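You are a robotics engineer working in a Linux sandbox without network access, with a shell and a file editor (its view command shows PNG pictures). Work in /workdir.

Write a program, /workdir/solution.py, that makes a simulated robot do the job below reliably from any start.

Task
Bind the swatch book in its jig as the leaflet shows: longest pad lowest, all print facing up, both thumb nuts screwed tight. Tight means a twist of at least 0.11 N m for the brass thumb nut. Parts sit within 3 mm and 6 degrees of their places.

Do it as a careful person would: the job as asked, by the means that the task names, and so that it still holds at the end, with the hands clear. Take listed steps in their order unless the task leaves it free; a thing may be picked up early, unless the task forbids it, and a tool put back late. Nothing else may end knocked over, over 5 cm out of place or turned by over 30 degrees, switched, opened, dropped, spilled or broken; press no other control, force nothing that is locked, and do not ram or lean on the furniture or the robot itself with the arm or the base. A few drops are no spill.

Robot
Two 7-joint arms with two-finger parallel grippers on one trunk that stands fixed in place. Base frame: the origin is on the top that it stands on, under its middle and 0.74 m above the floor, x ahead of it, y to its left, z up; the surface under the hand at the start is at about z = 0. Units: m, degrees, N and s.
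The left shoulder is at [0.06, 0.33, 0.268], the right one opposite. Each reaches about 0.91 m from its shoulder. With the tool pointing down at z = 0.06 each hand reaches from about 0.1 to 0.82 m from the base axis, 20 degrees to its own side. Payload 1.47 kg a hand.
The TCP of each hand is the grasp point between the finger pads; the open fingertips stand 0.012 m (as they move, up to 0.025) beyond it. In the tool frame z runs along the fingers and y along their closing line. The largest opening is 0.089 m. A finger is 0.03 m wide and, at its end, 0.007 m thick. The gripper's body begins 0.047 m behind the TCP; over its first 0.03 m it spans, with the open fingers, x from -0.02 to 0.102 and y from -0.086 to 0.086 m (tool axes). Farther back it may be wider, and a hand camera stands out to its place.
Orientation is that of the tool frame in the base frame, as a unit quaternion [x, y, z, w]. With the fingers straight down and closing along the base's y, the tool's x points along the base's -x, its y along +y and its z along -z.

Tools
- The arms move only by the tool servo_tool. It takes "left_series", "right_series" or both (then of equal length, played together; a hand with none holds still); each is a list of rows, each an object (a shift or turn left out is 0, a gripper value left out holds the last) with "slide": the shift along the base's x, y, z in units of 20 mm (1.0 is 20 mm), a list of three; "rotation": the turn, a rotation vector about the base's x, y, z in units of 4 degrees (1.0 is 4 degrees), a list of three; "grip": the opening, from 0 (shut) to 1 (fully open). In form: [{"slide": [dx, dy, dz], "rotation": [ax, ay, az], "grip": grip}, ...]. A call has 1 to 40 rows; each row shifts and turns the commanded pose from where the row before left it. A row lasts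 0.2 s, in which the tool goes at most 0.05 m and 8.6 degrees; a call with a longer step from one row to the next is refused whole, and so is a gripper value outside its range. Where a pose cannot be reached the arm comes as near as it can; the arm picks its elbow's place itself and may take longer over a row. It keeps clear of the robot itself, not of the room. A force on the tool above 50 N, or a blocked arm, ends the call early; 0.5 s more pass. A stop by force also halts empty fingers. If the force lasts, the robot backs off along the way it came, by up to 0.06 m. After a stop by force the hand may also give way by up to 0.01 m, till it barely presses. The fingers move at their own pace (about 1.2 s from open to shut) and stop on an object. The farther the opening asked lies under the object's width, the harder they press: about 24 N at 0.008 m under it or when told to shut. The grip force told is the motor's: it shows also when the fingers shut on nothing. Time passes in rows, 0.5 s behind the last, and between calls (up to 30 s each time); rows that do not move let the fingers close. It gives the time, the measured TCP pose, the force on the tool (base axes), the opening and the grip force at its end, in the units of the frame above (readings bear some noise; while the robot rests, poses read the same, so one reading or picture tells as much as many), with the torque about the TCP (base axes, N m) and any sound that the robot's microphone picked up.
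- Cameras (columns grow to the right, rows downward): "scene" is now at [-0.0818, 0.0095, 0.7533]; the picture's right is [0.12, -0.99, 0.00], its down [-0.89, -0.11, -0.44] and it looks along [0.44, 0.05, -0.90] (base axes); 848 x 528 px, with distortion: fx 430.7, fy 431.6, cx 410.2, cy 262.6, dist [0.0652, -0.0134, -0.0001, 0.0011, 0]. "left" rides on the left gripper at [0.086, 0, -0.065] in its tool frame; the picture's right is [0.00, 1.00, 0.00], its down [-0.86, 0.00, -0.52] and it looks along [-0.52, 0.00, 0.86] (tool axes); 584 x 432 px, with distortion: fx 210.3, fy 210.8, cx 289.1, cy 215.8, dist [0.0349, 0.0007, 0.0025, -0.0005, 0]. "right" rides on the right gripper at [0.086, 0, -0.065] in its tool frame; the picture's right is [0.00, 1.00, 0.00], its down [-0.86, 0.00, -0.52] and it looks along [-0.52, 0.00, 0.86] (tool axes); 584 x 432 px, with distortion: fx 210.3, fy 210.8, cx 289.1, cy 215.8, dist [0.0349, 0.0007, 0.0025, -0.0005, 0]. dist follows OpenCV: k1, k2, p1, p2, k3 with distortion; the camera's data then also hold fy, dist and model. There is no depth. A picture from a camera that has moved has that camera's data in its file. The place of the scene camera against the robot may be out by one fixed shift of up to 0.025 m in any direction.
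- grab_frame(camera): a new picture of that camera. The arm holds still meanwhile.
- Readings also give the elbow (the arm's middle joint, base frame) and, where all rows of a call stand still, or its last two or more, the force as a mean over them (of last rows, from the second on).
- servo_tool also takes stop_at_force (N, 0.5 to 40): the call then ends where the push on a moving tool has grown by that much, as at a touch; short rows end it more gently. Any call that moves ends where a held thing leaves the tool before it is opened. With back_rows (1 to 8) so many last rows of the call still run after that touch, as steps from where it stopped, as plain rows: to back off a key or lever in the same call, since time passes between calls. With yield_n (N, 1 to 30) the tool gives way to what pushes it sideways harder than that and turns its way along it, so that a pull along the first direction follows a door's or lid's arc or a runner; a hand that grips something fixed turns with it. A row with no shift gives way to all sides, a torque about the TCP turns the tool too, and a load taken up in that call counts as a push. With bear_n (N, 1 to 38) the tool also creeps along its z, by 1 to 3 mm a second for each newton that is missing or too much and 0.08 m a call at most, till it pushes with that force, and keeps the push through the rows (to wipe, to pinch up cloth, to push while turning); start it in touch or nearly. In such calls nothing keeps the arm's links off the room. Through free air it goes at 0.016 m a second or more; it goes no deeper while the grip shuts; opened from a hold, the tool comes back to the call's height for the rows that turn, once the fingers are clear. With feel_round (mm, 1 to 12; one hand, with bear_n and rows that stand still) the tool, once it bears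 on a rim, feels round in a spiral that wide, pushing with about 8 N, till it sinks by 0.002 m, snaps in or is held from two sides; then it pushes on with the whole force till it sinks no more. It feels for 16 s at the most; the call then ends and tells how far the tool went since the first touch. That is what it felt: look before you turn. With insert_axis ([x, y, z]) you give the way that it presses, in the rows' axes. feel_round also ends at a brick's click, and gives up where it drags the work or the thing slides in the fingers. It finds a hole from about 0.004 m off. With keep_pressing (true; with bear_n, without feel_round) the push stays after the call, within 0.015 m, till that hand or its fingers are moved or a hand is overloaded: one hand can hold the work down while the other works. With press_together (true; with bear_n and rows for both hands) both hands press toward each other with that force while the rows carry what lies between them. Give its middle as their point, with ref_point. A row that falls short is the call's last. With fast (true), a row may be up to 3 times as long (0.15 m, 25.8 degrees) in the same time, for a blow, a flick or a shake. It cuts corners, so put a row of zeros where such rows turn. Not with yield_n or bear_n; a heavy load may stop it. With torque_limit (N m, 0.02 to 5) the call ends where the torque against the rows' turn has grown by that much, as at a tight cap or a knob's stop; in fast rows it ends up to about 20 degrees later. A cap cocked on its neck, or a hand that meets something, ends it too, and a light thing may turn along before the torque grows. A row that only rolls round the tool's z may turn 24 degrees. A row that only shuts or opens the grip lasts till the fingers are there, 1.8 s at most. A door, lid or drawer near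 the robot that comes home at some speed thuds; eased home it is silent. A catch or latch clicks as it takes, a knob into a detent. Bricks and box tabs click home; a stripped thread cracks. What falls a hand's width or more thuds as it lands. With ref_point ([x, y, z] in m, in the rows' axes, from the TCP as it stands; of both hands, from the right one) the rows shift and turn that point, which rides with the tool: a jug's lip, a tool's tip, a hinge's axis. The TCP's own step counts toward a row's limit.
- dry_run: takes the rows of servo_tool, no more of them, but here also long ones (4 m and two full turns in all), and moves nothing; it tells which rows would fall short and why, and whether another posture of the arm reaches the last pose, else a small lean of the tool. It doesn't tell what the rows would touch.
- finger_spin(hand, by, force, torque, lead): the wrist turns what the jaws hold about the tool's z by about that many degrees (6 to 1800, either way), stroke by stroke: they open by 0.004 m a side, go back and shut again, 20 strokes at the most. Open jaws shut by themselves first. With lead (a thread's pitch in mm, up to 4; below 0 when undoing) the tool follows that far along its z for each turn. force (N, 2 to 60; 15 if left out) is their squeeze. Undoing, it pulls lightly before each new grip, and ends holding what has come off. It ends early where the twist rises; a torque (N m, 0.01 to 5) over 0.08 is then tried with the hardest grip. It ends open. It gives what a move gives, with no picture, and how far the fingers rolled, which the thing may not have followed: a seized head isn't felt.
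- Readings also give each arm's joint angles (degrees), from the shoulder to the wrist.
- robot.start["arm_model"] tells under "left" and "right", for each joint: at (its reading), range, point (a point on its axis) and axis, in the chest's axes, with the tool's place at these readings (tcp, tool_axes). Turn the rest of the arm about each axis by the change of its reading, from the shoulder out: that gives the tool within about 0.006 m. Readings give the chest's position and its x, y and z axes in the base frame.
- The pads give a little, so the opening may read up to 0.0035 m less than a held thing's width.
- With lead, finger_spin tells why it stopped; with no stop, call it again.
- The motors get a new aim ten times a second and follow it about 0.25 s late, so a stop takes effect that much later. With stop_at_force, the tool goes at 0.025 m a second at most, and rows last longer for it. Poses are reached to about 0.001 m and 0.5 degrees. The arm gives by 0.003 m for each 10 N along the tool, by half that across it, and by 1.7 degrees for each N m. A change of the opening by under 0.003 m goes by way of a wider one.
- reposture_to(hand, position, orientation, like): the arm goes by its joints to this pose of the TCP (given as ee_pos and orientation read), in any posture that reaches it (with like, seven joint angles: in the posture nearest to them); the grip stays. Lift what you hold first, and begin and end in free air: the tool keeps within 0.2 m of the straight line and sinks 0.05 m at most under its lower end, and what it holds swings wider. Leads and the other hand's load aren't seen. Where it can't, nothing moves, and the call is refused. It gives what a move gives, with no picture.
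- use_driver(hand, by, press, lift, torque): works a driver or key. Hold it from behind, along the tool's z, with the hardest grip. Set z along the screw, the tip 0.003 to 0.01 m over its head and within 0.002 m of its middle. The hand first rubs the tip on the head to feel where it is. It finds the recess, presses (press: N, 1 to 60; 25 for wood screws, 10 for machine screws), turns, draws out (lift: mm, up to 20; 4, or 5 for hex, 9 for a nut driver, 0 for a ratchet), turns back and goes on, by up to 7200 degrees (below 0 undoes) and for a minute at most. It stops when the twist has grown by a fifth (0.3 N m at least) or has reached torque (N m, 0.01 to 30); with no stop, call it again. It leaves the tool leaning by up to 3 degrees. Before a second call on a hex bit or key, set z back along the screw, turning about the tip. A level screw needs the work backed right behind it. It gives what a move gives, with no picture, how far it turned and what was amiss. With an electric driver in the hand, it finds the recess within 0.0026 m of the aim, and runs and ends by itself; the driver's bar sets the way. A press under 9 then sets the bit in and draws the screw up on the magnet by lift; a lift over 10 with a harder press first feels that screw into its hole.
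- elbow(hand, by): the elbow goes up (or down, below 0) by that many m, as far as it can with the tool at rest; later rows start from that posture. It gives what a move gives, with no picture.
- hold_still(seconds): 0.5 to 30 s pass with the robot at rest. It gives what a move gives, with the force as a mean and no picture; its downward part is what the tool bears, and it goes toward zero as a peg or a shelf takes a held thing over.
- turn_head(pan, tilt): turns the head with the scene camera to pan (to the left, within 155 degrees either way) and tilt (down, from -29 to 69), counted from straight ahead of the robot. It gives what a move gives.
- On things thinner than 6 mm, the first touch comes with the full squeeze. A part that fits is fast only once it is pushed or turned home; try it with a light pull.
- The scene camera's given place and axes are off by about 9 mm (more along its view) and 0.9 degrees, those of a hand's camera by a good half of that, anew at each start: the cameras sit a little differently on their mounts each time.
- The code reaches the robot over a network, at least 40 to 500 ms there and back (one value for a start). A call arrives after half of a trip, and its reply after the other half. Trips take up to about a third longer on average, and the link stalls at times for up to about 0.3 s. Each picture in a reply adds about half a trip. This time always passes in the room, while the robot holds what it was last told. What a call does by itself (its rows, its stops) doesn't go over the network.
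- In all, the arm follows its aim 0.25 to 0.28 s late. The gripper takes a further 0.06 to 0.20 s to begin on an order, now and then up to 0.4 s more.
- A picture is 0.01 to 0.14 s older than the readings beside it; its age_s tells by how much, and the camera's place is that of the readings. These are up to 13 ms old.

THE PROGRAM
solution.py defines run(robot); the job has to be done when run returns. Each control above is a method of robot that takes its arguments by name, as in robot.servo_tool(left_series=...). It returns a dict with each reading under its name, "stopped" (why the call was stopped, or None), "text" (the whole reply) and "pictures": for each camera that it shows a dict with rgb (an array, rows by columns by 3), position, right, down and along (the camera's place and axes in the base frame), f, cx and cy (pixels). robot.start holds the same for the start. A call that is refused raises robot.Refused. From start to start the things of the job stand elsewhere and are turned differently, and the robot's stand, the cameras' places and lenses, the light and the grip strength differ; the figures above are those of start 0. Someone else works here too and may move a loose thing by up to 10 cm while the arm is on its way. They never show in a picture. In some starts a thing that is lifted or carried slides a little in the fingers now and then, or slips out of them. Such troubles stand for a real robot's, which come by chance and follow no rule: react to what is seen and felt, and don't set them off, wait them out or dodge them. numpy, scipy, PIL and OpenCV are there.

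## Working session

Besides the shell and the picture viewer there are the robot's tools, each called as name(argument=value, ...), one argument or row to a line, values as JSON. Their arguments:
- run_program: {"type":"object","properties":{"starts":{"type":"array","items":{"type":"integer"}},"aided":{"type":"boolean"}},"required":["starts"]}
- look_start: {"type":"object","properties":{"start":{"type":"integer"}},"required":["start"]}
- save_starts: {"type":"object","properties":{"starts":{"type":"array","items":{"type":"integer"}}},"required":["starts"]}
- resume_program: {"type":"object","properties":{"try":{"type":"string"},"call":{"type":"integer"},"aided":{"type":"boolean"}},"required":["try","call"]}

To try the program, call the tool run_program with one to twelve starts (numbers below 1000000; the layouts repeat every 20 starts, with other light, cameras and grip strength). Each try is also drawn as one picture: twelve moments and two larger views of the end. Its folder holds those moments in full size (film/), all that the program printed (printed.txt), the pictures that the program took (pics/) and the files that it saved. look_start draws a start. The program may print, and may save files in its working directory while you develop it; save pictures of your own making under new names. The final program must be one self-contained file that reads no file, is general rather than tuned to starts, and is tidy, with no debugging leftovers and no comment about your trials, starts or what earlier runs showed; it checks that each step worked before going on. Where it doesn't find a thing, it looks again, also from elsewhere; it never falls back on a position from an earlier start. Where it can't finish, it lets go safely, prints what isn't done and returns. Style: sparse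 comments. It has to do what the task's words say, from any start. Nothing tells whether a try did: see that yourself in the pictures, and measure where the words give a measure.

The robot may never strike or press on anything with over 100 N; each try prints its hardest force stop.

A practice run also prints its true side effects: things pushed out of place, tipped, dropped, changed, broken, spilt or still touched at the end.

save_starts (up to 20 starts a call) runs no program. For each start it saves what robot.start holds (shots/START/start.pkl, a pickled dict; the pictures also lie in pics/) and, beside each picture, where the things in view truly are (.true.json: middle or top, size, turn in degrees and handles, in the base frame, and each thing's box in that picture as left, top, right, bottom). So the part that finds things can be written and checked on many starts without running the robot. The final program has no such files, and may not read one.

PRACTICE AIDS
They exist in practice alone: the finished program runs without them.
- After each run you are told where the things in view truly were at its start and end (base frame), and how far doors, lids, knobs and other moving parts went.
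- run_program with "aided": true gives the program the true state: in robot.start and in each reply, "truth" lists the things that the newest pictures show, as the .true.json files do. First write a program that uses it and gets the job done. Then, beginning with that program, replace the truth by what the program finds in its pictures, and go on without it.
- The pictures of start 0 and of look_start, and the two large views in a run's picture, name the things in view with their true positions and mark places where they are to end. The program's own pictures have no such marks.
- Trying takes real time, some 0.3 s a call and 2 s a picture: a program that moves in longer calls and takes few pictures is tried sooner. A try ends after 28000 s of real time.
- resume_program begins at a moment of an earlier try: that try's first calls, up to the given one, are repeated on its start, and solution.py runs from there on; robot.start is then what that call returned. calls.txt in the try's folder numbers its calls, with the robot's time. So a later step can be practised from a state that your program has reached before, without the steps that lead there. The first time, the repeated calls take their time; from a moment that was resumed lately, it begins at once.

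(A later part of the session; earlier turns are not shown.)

View /workdir/v/sc0.png

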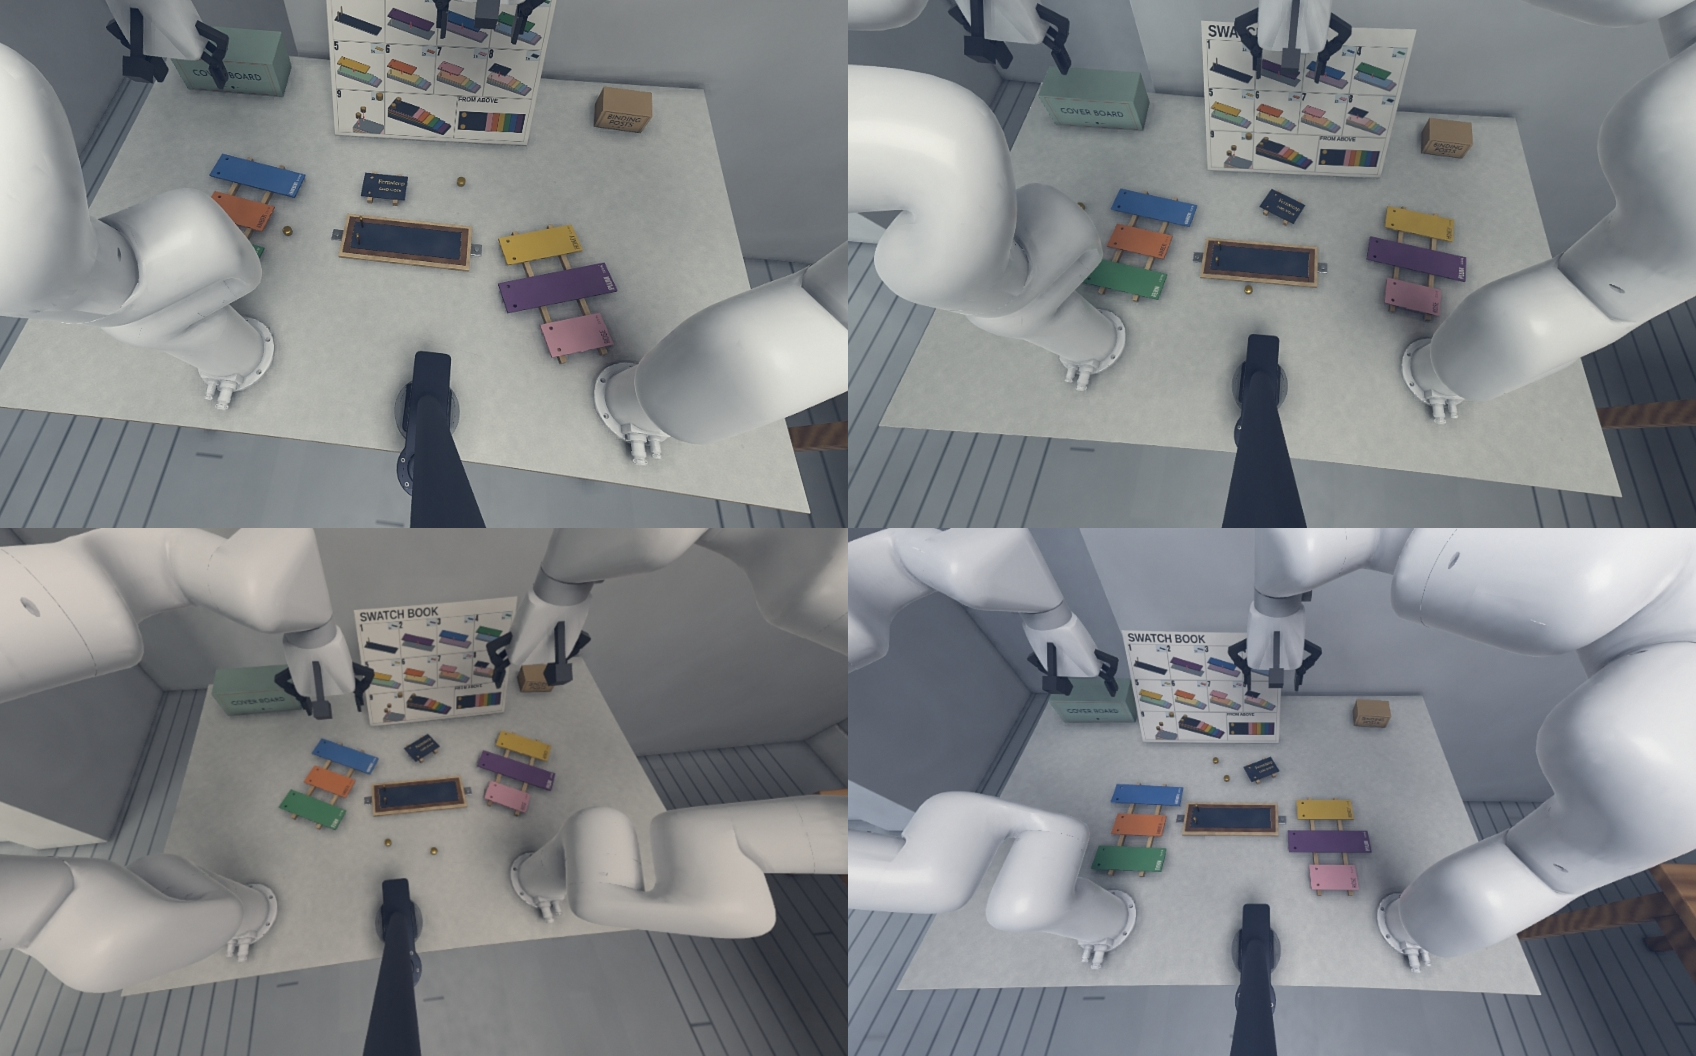

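View /workdir/v/sc8.png

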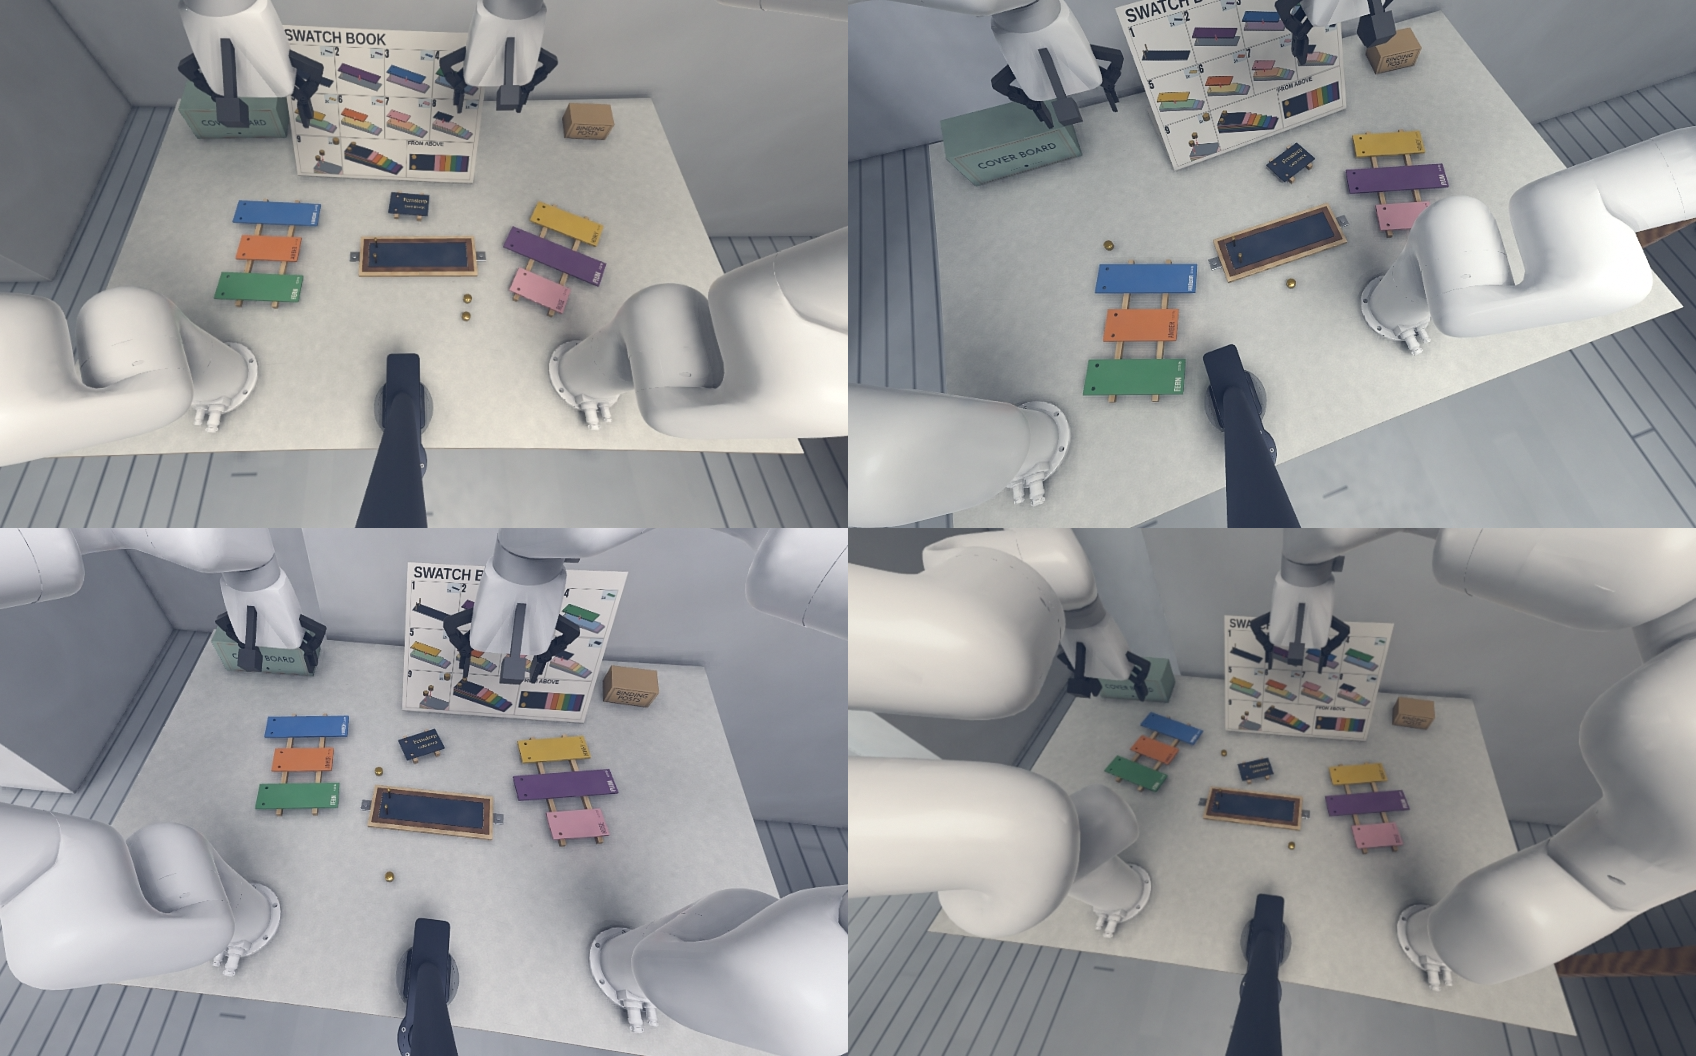

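View /workdir/v/sc12.png

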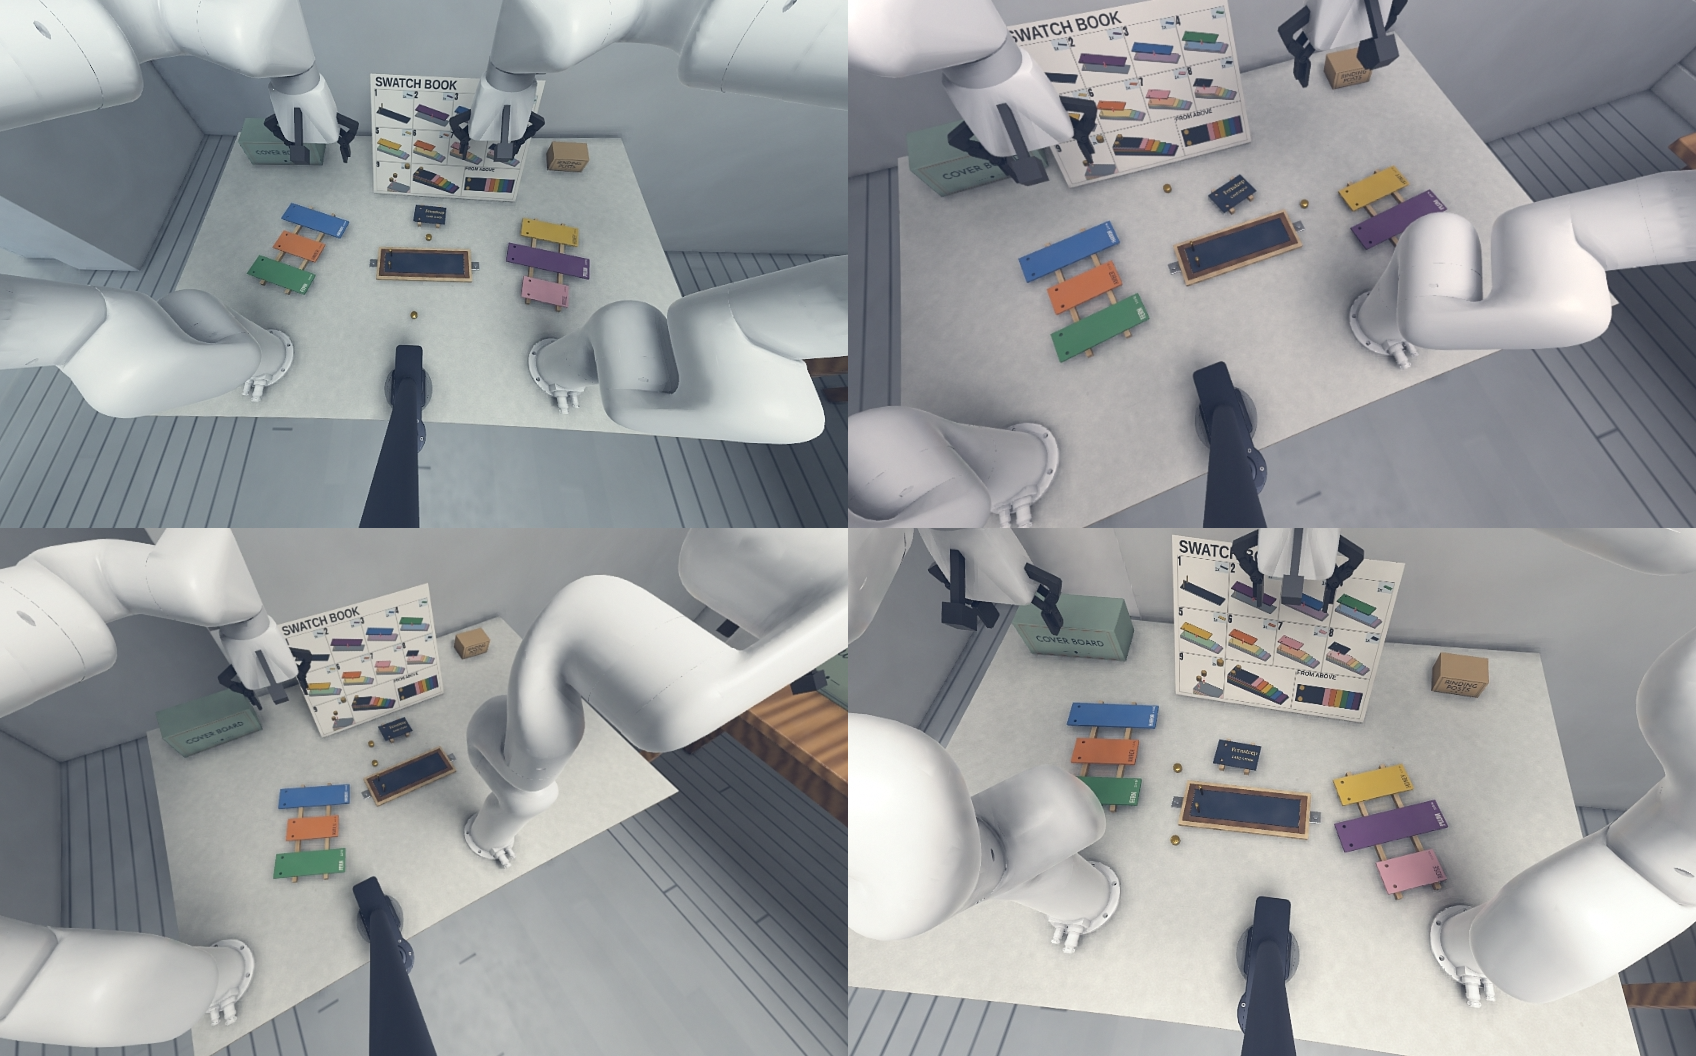

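```bash
cd /workdir; mkdir -p dev; cat > dev/base.py <<'EOF'
import numpy as np, cv2, pickle, time
from scipy.spatial.transform import Rotation as Rot
DOWN = np.diag([-1.0, 1.0, -1.0])
def rz(a): return Rot.from_euler('z', a, degrees=True).as_matrix()
def ry(a): return Rot.from_euler('y', a, degrees=True).as_matrix()
def rx(a): return Rot.from_euler('x', a, degrees=True).as_matrix()
class B:
    def __init__(s, robot):
        s.r = robot; s.last = robot.start; s.n = 0
    def pose(s, h):
        return np.array(s.last[h + '_ee_pos']), Rot.from_quat(s.last[h + '_orientation']).as_matrix()
    def go(s, h, p, R=None, grip=None, step=0.03, **kw):
        p0, R0 = s.pose(h)
        R = R0 if R is None else R
        d = np.array(p) - p0; w = Rot.from_matrix(R @ R0.T).as_rotvec(degrees=True)
        n = int(max(1, np.ceil(np.linalg.norm(d) / step), np.ceil(np.linalg.norm(w) / 8)))
        row = {'slide': list(d / n / 0.02), 'rotation': list(w / n / 4)}
        if grip is not None: row['grip'] = grip
        s.last = s.r.servo_tool(**{h + '_series': [row] * n}, **kw)
        p1, R1 = s.pose(h)
        print(h, 'go', np.round(p, 4), 'err', np.round((p1 - p) * 1000, 1), np.round(Rot.from_matrix(R1 @ R.T).as_rotvec(degrees=True), 2), s.last[h + '_joint angles'], s.last['stopped'], list(s.last.get('pictures', {})), 't', s.last['time_s'], 'real', round(time.time() % 1000, 1))
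    def shot(s, cam, name):
        r = s.r.grab_frame(camera=cam)
        pickle.dump(r, open(name + '.pkl', 'wb'))
        cv2.imwrite(name + '.png', r['pictures'][cam]['rgb'][..., ::-1])
        return r
EOF
cat dev/base.py > solution.py; cat >> solution.py <<'EOF'
def run(robot):
    b = B(robot)
    print(robot.start.get('truth'))
    print([m for m in dir(robot) if not m.startswith('_')])
    b.go('right', [0.56, 0.054, 0.30], DOWN)
    print(b.last['text'])
    r = b.shot('right', 'leaf0'); print(r['text'], list(r))
    b.go('right', [0.56, 0.054, 0.22], ry(-30) @ DOWN)
    b.shot('right', 'leaf1')
    b.go('right', [0.53, 0.054, 0.12], ry(-30) @ DOWN)
    b.shot('right', 'leaf2')
    b.go('right', [0.40, 0.054, 0.2], DOWN)
    b.go('right', [0.31, 0.03, 0.12], rz(-90) @ DOWN)
    b.shot('right', 'jig0')
    b.go('right', [0.31, 0.07, 0.06], rz(-90) @ DOWN)
    b.shot('right', 'jig1')
    b.go('right', [0.31, 0.14, 0.08], rz(-90) @ DOWN)
    b.shot('right', 'jig2')
    b.go('right', [0.31, 0.14, 0.08], DOWN)
    b.shot('right', 'jig3')
    b.go('right', [0.48, -0.026, 0.08], DOWN)
    b.go('right', [0.48, -0.026, 0.035], DOWN)
    b.shot('right', 'nut0')
    b.go('right', [0.48, -0.026, 0.1], DOWN)
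    b.go('right', [0.329, -0.184, 0.1], rz(-71) @ DOWN)
    b.shot('right', 'pad0')
    b.go('right', [0.329, -0.184, 0.045], rz(-71) @ DOWN, grip=0.75)
    b.shot('right', 'pad1')
    b.go('right', [0.329, -0.184, 0.15], rz(-71) @ DOWN)
    b.go('left', [0.428, 0.129, 0.15], rz(-90) @ DOWN)
    b.go('left', [0.428, 0.129, 0.05], rz(-90) @ DOWN)
    b.shot('left', 'cov0')
    b.shot('scene', 'sc')
    print(robot.dry_run(left_series=[{'slide':[30,0,0]}])['text'])
EOF
```

```text
(no output)
```

run_program(
  starts=[0],
  aided=true,
)

```text
start 0: the program ran to its end; ended at 38 s after 29 calls; force stops 0; side effects: none; picture: runs/002_start0/film.png
truly, at the start (base frame, m): purple card pad middle [0.244, -0.213, 0.014], turned -71.0 degrees; blue card pad middle [0.421, 0.391, 0.014], turned -99.0 degrees; green card pad middle [0.244, 0.421, 0.014], turned -99.0 degrees; yellow card pad middle [0.329, -0.184, 0.014], turned -71.0 degrees; orange card pad middle [0.332, 0.406, 0.014], turned -99.0 degrees; pink card pad middle [0.159, -0.243, 0.014], turned -71.0 degrees; front cover middle [0.428, 0.129, 0.014], turned -90.0 degrees; brass thumb nut middle [0.304, 0.303, 0.007], turned -125.0 degrees; brass thumb nut middle [0.464, -0.026, 0.007], turned -40.0 degrees; card rest middle [0.332, 0.406, 0.006], turned -99.0 degrees; leaflet middle [0.663, 0.054, 0.133], turned -87.0 degrees; cover board carton middle [0.7, 0.51, 0.045], turned -88.0 degrees; cover rest middle [0.428, 0.129, 0.006], turned -90.0 degrees; back cover middle [0.31, 0.07, 0.028], turned -90.0 degrees
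truly, at the end (base frame, m): purple card pad middle [0.244, -0.213, 0.014], turned -71.0 degrees; blue card pad middle [0.421, 0.391, 0.014], turned -99.0 degrees; green card pad middle [0.244, 0.421, 0.014], turned -99.0 degrees; yellow card pad middle [0.329, -0.184, 0.014], turned -71.0 degrees; orange card pad middle [0.332, 0.406, 0.014], turned -99.0 degrees; pink card pad middle [0.159, -0.243, 0.014], turned -71.0 degrees; front cover middle [0.428, 0.129, 0.014], turned -90.0 degrees; brass thumb nut middle [0.304, 0.303, 0.007], turned -125.0 degrees; brass thumb nut middle [0.464, -0.026, 0.007], turned -40.0 degrees; cover rest middle [0.428, 0.129, 0.006], turned -90.0 degrees; back cover middle [0.31, 0.07, 0.028], turned -90.0 degrees; card rest middle [0.244, -0.213, 0.006], turned -71.0 degrees; leaflet middle [0.663, 0.054, 0.133], turned -87.0 degrees; card rest middle [0.332, 0.406, 0.006], turned -99.0 degrees; binding post carton middle [0.68, -0.36, 0.025], turned -95.0 degrees
ts allow a turn about the tool's z of: [330.0, -40.0]
chest position: [0.0001, -0.0002, 0.268]
chest axes: [[1.0, 0.0, 0.0], [0.0, 1.0, 0.0], [0.0, 0.0, 1.0]]
head pan, tilt: [6.9, 63.8]
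taken ['stopped', 'text', 'taken', 'truth', 'pictures']
right go [0.56  0.054 0.22 ] err [0.8 0.9 0.6] [-0.08 -0.02 -0.14] [38.2, 17.8, 4.6, 103.8, -33.8, 40.5, -114.9] None [] t 3.9 real 189.4
right go [0.53  0.054 0.12 ] err [-1.8 -0.2  0.9] [-0.08 -0.13 -0.14] [41.7, 22.4, 1.3, 113.3, -45.7, 29.3, -99.5] None [] t 6.0 real 191.3
right go [0.4   0.054 0.2  ] err [ 1.1 -0.7 -1.2] [ 0.46 -0.11  0.34] [31.8, 9.9, 17.4, 110.4, -3.1, 59.8, -129.8] None [] t 8.5 real 193.3
right go [0.31 0.03 0.12] err [-0.6  1.  -0.8] [ 0.08 -0.24 -0.16] [38.8, 3.2, 16.7, 132.8, -1.5, 44.0, -33.3] None [] t 11.7 real 194.9
right go [0.31 0.07 0.06] err [ 0.3  0.4 -0.2] [-0.08  0.41 -0.16] [44.9, 16.3, 13.1, 127.4, -5.5, 37.1, -28.1] None [] t 13.6 real 197.1
right go [0.31 0.14 0.08] err [-0.1  0.1  0.2] [ 0.   -0.16  0.16] [49.1, 23.4, 13.8, 112.8, -7.9, 44.6, -22.8] None [] t 15.6 real 198.6
right go [0.31 0.14 0.08] err [ 0.3 -0.2  0.7] [0.   0.23 0.11] [33.7, 26.0, 30.5, 112.4, -17.7, 46.3, -106.0] None [] t 19.2 real 200.8
right go [ 0.48  -0.026  0.08 ] err [-0.1  0.5 -0.3] [0.11 0.23 0.  ] [12.9, 22.6, 24.4, 115.9, -12.9, 44.2, -135.2] None [] t 22.2 real 203.1
right go [ 0.48  -0.026  0.035] err [-0.3  0.5 -0.7] [-0.11  0.    0.  ] [14.5, 27.9, 22.2, 116.7, -16.8, 38.4, -132.3] None [] t 23.4 real 203.7
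right go [ 0.48  -0.026  0.1  ] err [ 0.2 -1.   0.7] [-0.11 -0.11  0.  ] [11.7, 20.1, 25.6, 115.6, -12.0, 46.7, -135.7] None [] t 25.3 real 205.2
right go [ 0.329 -0.184  0.1  ] err [-0.6  0.8 -0.6] [ 0.    0.   -0.04] [8.7, -20.5, 21.5, 159.6, 11.6, 40.1, -88.9] None [] t 28.0 real 206.7
right go [ 0.329 -0.184  0.045] err [ 0.8 -0.2  0.2] [ 0.07  0.09 -0.04] [6.7, -8.7, 23.3, 161.9, 7.9, 26.5, -86.3] None [] t 29.7 real 208.3
right go [ 0.329 -0.184  0.15 ] err [-0.5  0.  -0.5] [ 0.09 -0.07 -0.04] [10.0, -28.1, 18.7, 155.8, 11.2, 51.5, -89.4] None [] t 31.8 real 209.7
left go [0.428 0.129 0.15 ] err [0.3 0.4 0.5] [-0.    0.16  0.08] [-11.3, -4.5, 39.6, 134.4, 3.8, 49.3, 115.7] None [] t 34.9 real 211.5
left go [0.428 0.129 0.05 ] err [0.1 0.  0.9] [ 0.   -0.16 -0.32] [-8.8, 11.5, 36.6, 139.1, -12.9, 32.2, 127.9] None [] t 36.5 real 212.2
left hand would fall short: row 1 (row 1: the arm is stretched; short by 0.271 m and 0.0 degrees; no clear posture reaches the last pose from here)
```

```bash
cd /workdir; ls runs/002_start0 runs/002_start0/*/; cut -c1-400 runs/002_start0/printed.txt | head -40; cat runs/002_start0/calls.txt | cut -c1-200 | head -5
cat > dev/mont.py <<'EOF'
import sys,cv2,numpy as np
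def mont(out,ims,cols=2,sc=1.0):
    ims=[cv2.imread(i) if isinstance(i,str) else i for i in ims]
    ims=[cv2.resize(i,None,fx=sc,fy=sc,interpolation=cv2.INTER_CUBIC if sc>1 else cv2.INTER_AREA) for i in ims]
    H=max(i.shape[0] for i in ims);W=max(i.shape[1] for i in ims)
    rows=-(-len(ims)//cols)
    o=np.zeros((rows*H,cols*W,3),np.uint8)
    for k,i in enumerate(ims):
        if i.ndim==2:i=np.dstack([i]*3)
        o[k//cols*H:k//cols*H+i.shape[0],k%cols*W:k%cols*W+i.shape[1]]=i
    cv2.imwrite(out,o)
if __name__=='__main__':
    mont(sys.argv[1],sys.argv[4:],int(sys.argv[2]),float(sys.argv[3]))
EOF
cd runs/002_start0; python3 -c "
import sys;sys.path.insert(0,'/workdir/dev')
from mont import *
mont('/workdir/v/a.png',[cv2.imread(f'leaf{i}.png')[::-1,::-1] for i in (1,2)],2,1.6)
mont('/workdir/v/b.png',[f'jig{i}.png' for i in range(4)],2,1.5)
mont('/workdir/v/c.png',['nut0.png','pad0.png','pad1.png','cov0.png'],2,1.5)
"
```

```text
runs/002_start0:
calls.txt
cov0.pkl
cov0.png
film
film.png
jig0.pkl
jig0.png
jig1.pkl
jig1.png
jig2.pkl
jig2.png
jig3.pkl
jig3.png
leaf0.pkl
leaf0.png
leaf1.pkl
leaf1.png
leaf2.pkl
leaf2.png
nut0.pkl
nut0.png
pad0.pkl
pad0.png
pad1.pkl
pad1.png
pics
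printed.txt
sc.pkl
sc.png
solution.py

runs/002_start0/film/:
00_0s.png
01_6s.png
02_6s.png
03_12s.png
04_19s.png
05_25s.png
06_25s.png
07_32s.png
08_37s.png
09_37s.png
10_37s.png
11_38s.png

runs/002_start0/pics/:
000_left.json
000_left.png
000_right.json
000_right.png
000_scene.json
000_scene.png
002_right.json
002_right.png
004_right.json
004_right.png
007_right.json
007_right.png
011_right.json
011_right.png
013_right.json
013_right.png
015_right.json
015_right.png
018_right.json
018_right.png
021_right.json
021_right.png
025_right.json
025_right.png
027_right.json
027_right.png
032_left.json
032_left.png
034_scene.json
034_scene.png
[{'name': 'purple card pad', 'centre': [0.244, -0.213, 0.014], 'size': [0.204, 0.058, 0.004], 'yaw': -71.0, 'tilt': 0, 'foot_top_z': [0.012, 0.017]}, {'name': 'blue card pad', 'centre': [0.421, 0.391, 0.014], 'size': [0.185, 0.058, 0.004], 'yaw': -99.0, 'tilt': 0, 'foot_top_z': [0.012, 0.017]}, {'name': 'green card pad', 'centre': [0.244, 0.421, 0.014], 'size': [0.166, 0.058, 0.004], 'yaw': -99.0,
['Refused', 'start']
right go [0.56  0.054 0.3  ] err [ 0.2 -0.4  0.3] [0. 0. 0.] [31.1, 35.1, 11.1, 56.7, -6.4, 88.7, -139.6] None [] t 1.8 real 187.8
time_s: 1.8
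left_ee_pos: [0.4402, 0.4312, 0.2405]
left_orientation: [0.0, 1.0, 0.0, 0.0]
left_contact_force: [0.2, 0.9, -0.1]
left_torque: [0.03, -0.01, 0.02]
left_finger_gap: 0.089
left_grasp_force: 0.0
left_joint angles: [-39.2, -16.3, 22.2, 130.4, 6.7, 64.9, 159.4]
left_elbow: [0.0436, 0.289, 0.5632]
right_ee_pos: [0.5602, 0.0536, 0.3003]
right_orientation: [0.0, 1.0, 0.0, 0.0]
right_contact_force: [0.2, 0.9, 1.0]
right_torque: [0.01, 0.01, 0.0]
right_finger_gap: 0.0887
right_grasp_force: 0.0
right_joint angles: [31.1, 35.1, 11.1, 56.7, -6.4, 88.7, -139.6]
right_elbow: [0.2349, -0.2128, 0.4749]
right joints allow a turn about the tool's z of: [330.0, -40.0]
chest position: [0.0001, -0.0002, 0.268]
chest axes: [[1.0, 0.0, 0.0], [0.0, 1.0, 0.0], [0.0, 0.0, 1.0]]
head pan, tilt: [6.9, 63.8]
taken ['stopped', 'text', 'taken', 'truth', 'pictures']
right go [0.56  0.054 0.22 ] err [0.8 0.9 0.6] [-0.08 -0.02 -0.14] [38.2, 17.8, 4.6, 103.8, -33.8, 40.5, -114.9] None [] t 3.9 real 189.4
right go [0.53  0.054 0.12 ] err [-1.8 -0.2  0.9] [-0.08 -0.13 -0.14] [41.7, 22.4, 1.3, 113.3, -45.7, 29.3, -99.5] None [] t 6.0 real 191.3
right go [0.4   0.054 0.2  ] err [ 1.1 -0.7 -1.2] [ 0.46 -0.11  0.34] [31.8, 9.9, 17.4, 110.4, -3.1, 59.8, -129.8] None [] t 8.5 real 193.3
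right go [0.31 0.03 0.12] err [-0.6  1.  -0.8] [ 0.08 -0.24 -0.16] [38.8, 3.2, 16.7, 132.8, -1.5, 44.0, -33.3] None [] t 11.7 real 194.9
right go [0.31 0.07 0.06] err [ 0.3  0.4 -0.2] [-0.08  0.41 -0.16] [44.9, 16.3, 13.1, 127.4, -5.5, 37.1, -28.1] None [] t 13.6 real 197.1
right go [0.31 0.14 0.08] err [-0.1  0.1  0.2] [ 0.   -0.16  0.16] [49.1, 23.4, 13.8, 112.8, -7.9, 44.6, -22.8] None [] t 15.6 real 198.6
right go [0.31 0.14 0.08] err [ 0.3 -0.2  0.7] [0.   0.23 0.11] [33.7, 26.0, 30.5, 112.4, -17.7, 46.3, -106.0] None [] t 19.2 real 200.8
right go [ 0.48  -0.026  0.08 ] err [-0.1  0.5 -0.3] [0.11 0.23 0.  ] [12.9, 22.6, 24.4, 115.9, -12.9, 44.2, -135.2] None [] t 22.2 real 203.1
right go [ 0.48  -0.026  0.035] err [-0.3  0.5 -0.7] [-0.11  0.    0.  ] [14.5, 27.9, 22.2, 116.7, -16.8, 38.4, -132.3] None [] t 23.4 real 203.7
right go [ 0.48  -0.026  0.1  ] err [ 0.2 -1.   0.7] [-0.11 -0.11  0.  ] [11.7, 20.1, 25.6, 115.6, -12.0, 46.7, -135.7] None [] t 25.3 real 205.2
right go [ 0.329 -0.184  0.1  ] err [-0.6  0.8 -0.6] [ 0.    0.   -0.04] [8.7, -20.5, 21.5, 159.6, 11.6, 40.1, -88.9] None [] t 28.0 real 206.7
right go [ 0.329 -0.184  0.045] err [ 0.8 -0.2  0.2] [ 0.07  0.09 -0.04] [6.7, -8.7, 23.3, 161.9, 7.9, 26.5, -86.3] None [] t 29.7 real 208.3
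right go [ 0.329 -0.184  0.15 ] err [-0.5  0.  -0.5] [ 0.09 -0.07 -0.04] [10.0, -28.1, 18.7, 155.8, 11.2, 51.5, -89.4] None [] t 31.8 real 209.7
left go [0.428 0.129 0.15 ] err [0.3 0.4 0.5] [-0.    0.16  0.08] [-11.3, -4.5, 39.6, 134.4, 3.8, 49.3, 115.7] None [] t 34.9 real 211.5
left go [0.428 0.129 0.05 ] err [0.1 0.  0.9] [ 0.   -0.16 -0.32] [-8.8, 11.5, 36.6, 139.1, -12.9, 32.2, 127.9] None [] t 36.5 real 212.2
1 1.8 s servo_tool
2 2.0 s grab_frame
3 3.9 s servo_tool
4 4.2 s grab_frame
5 6.0 s servo_tool
```

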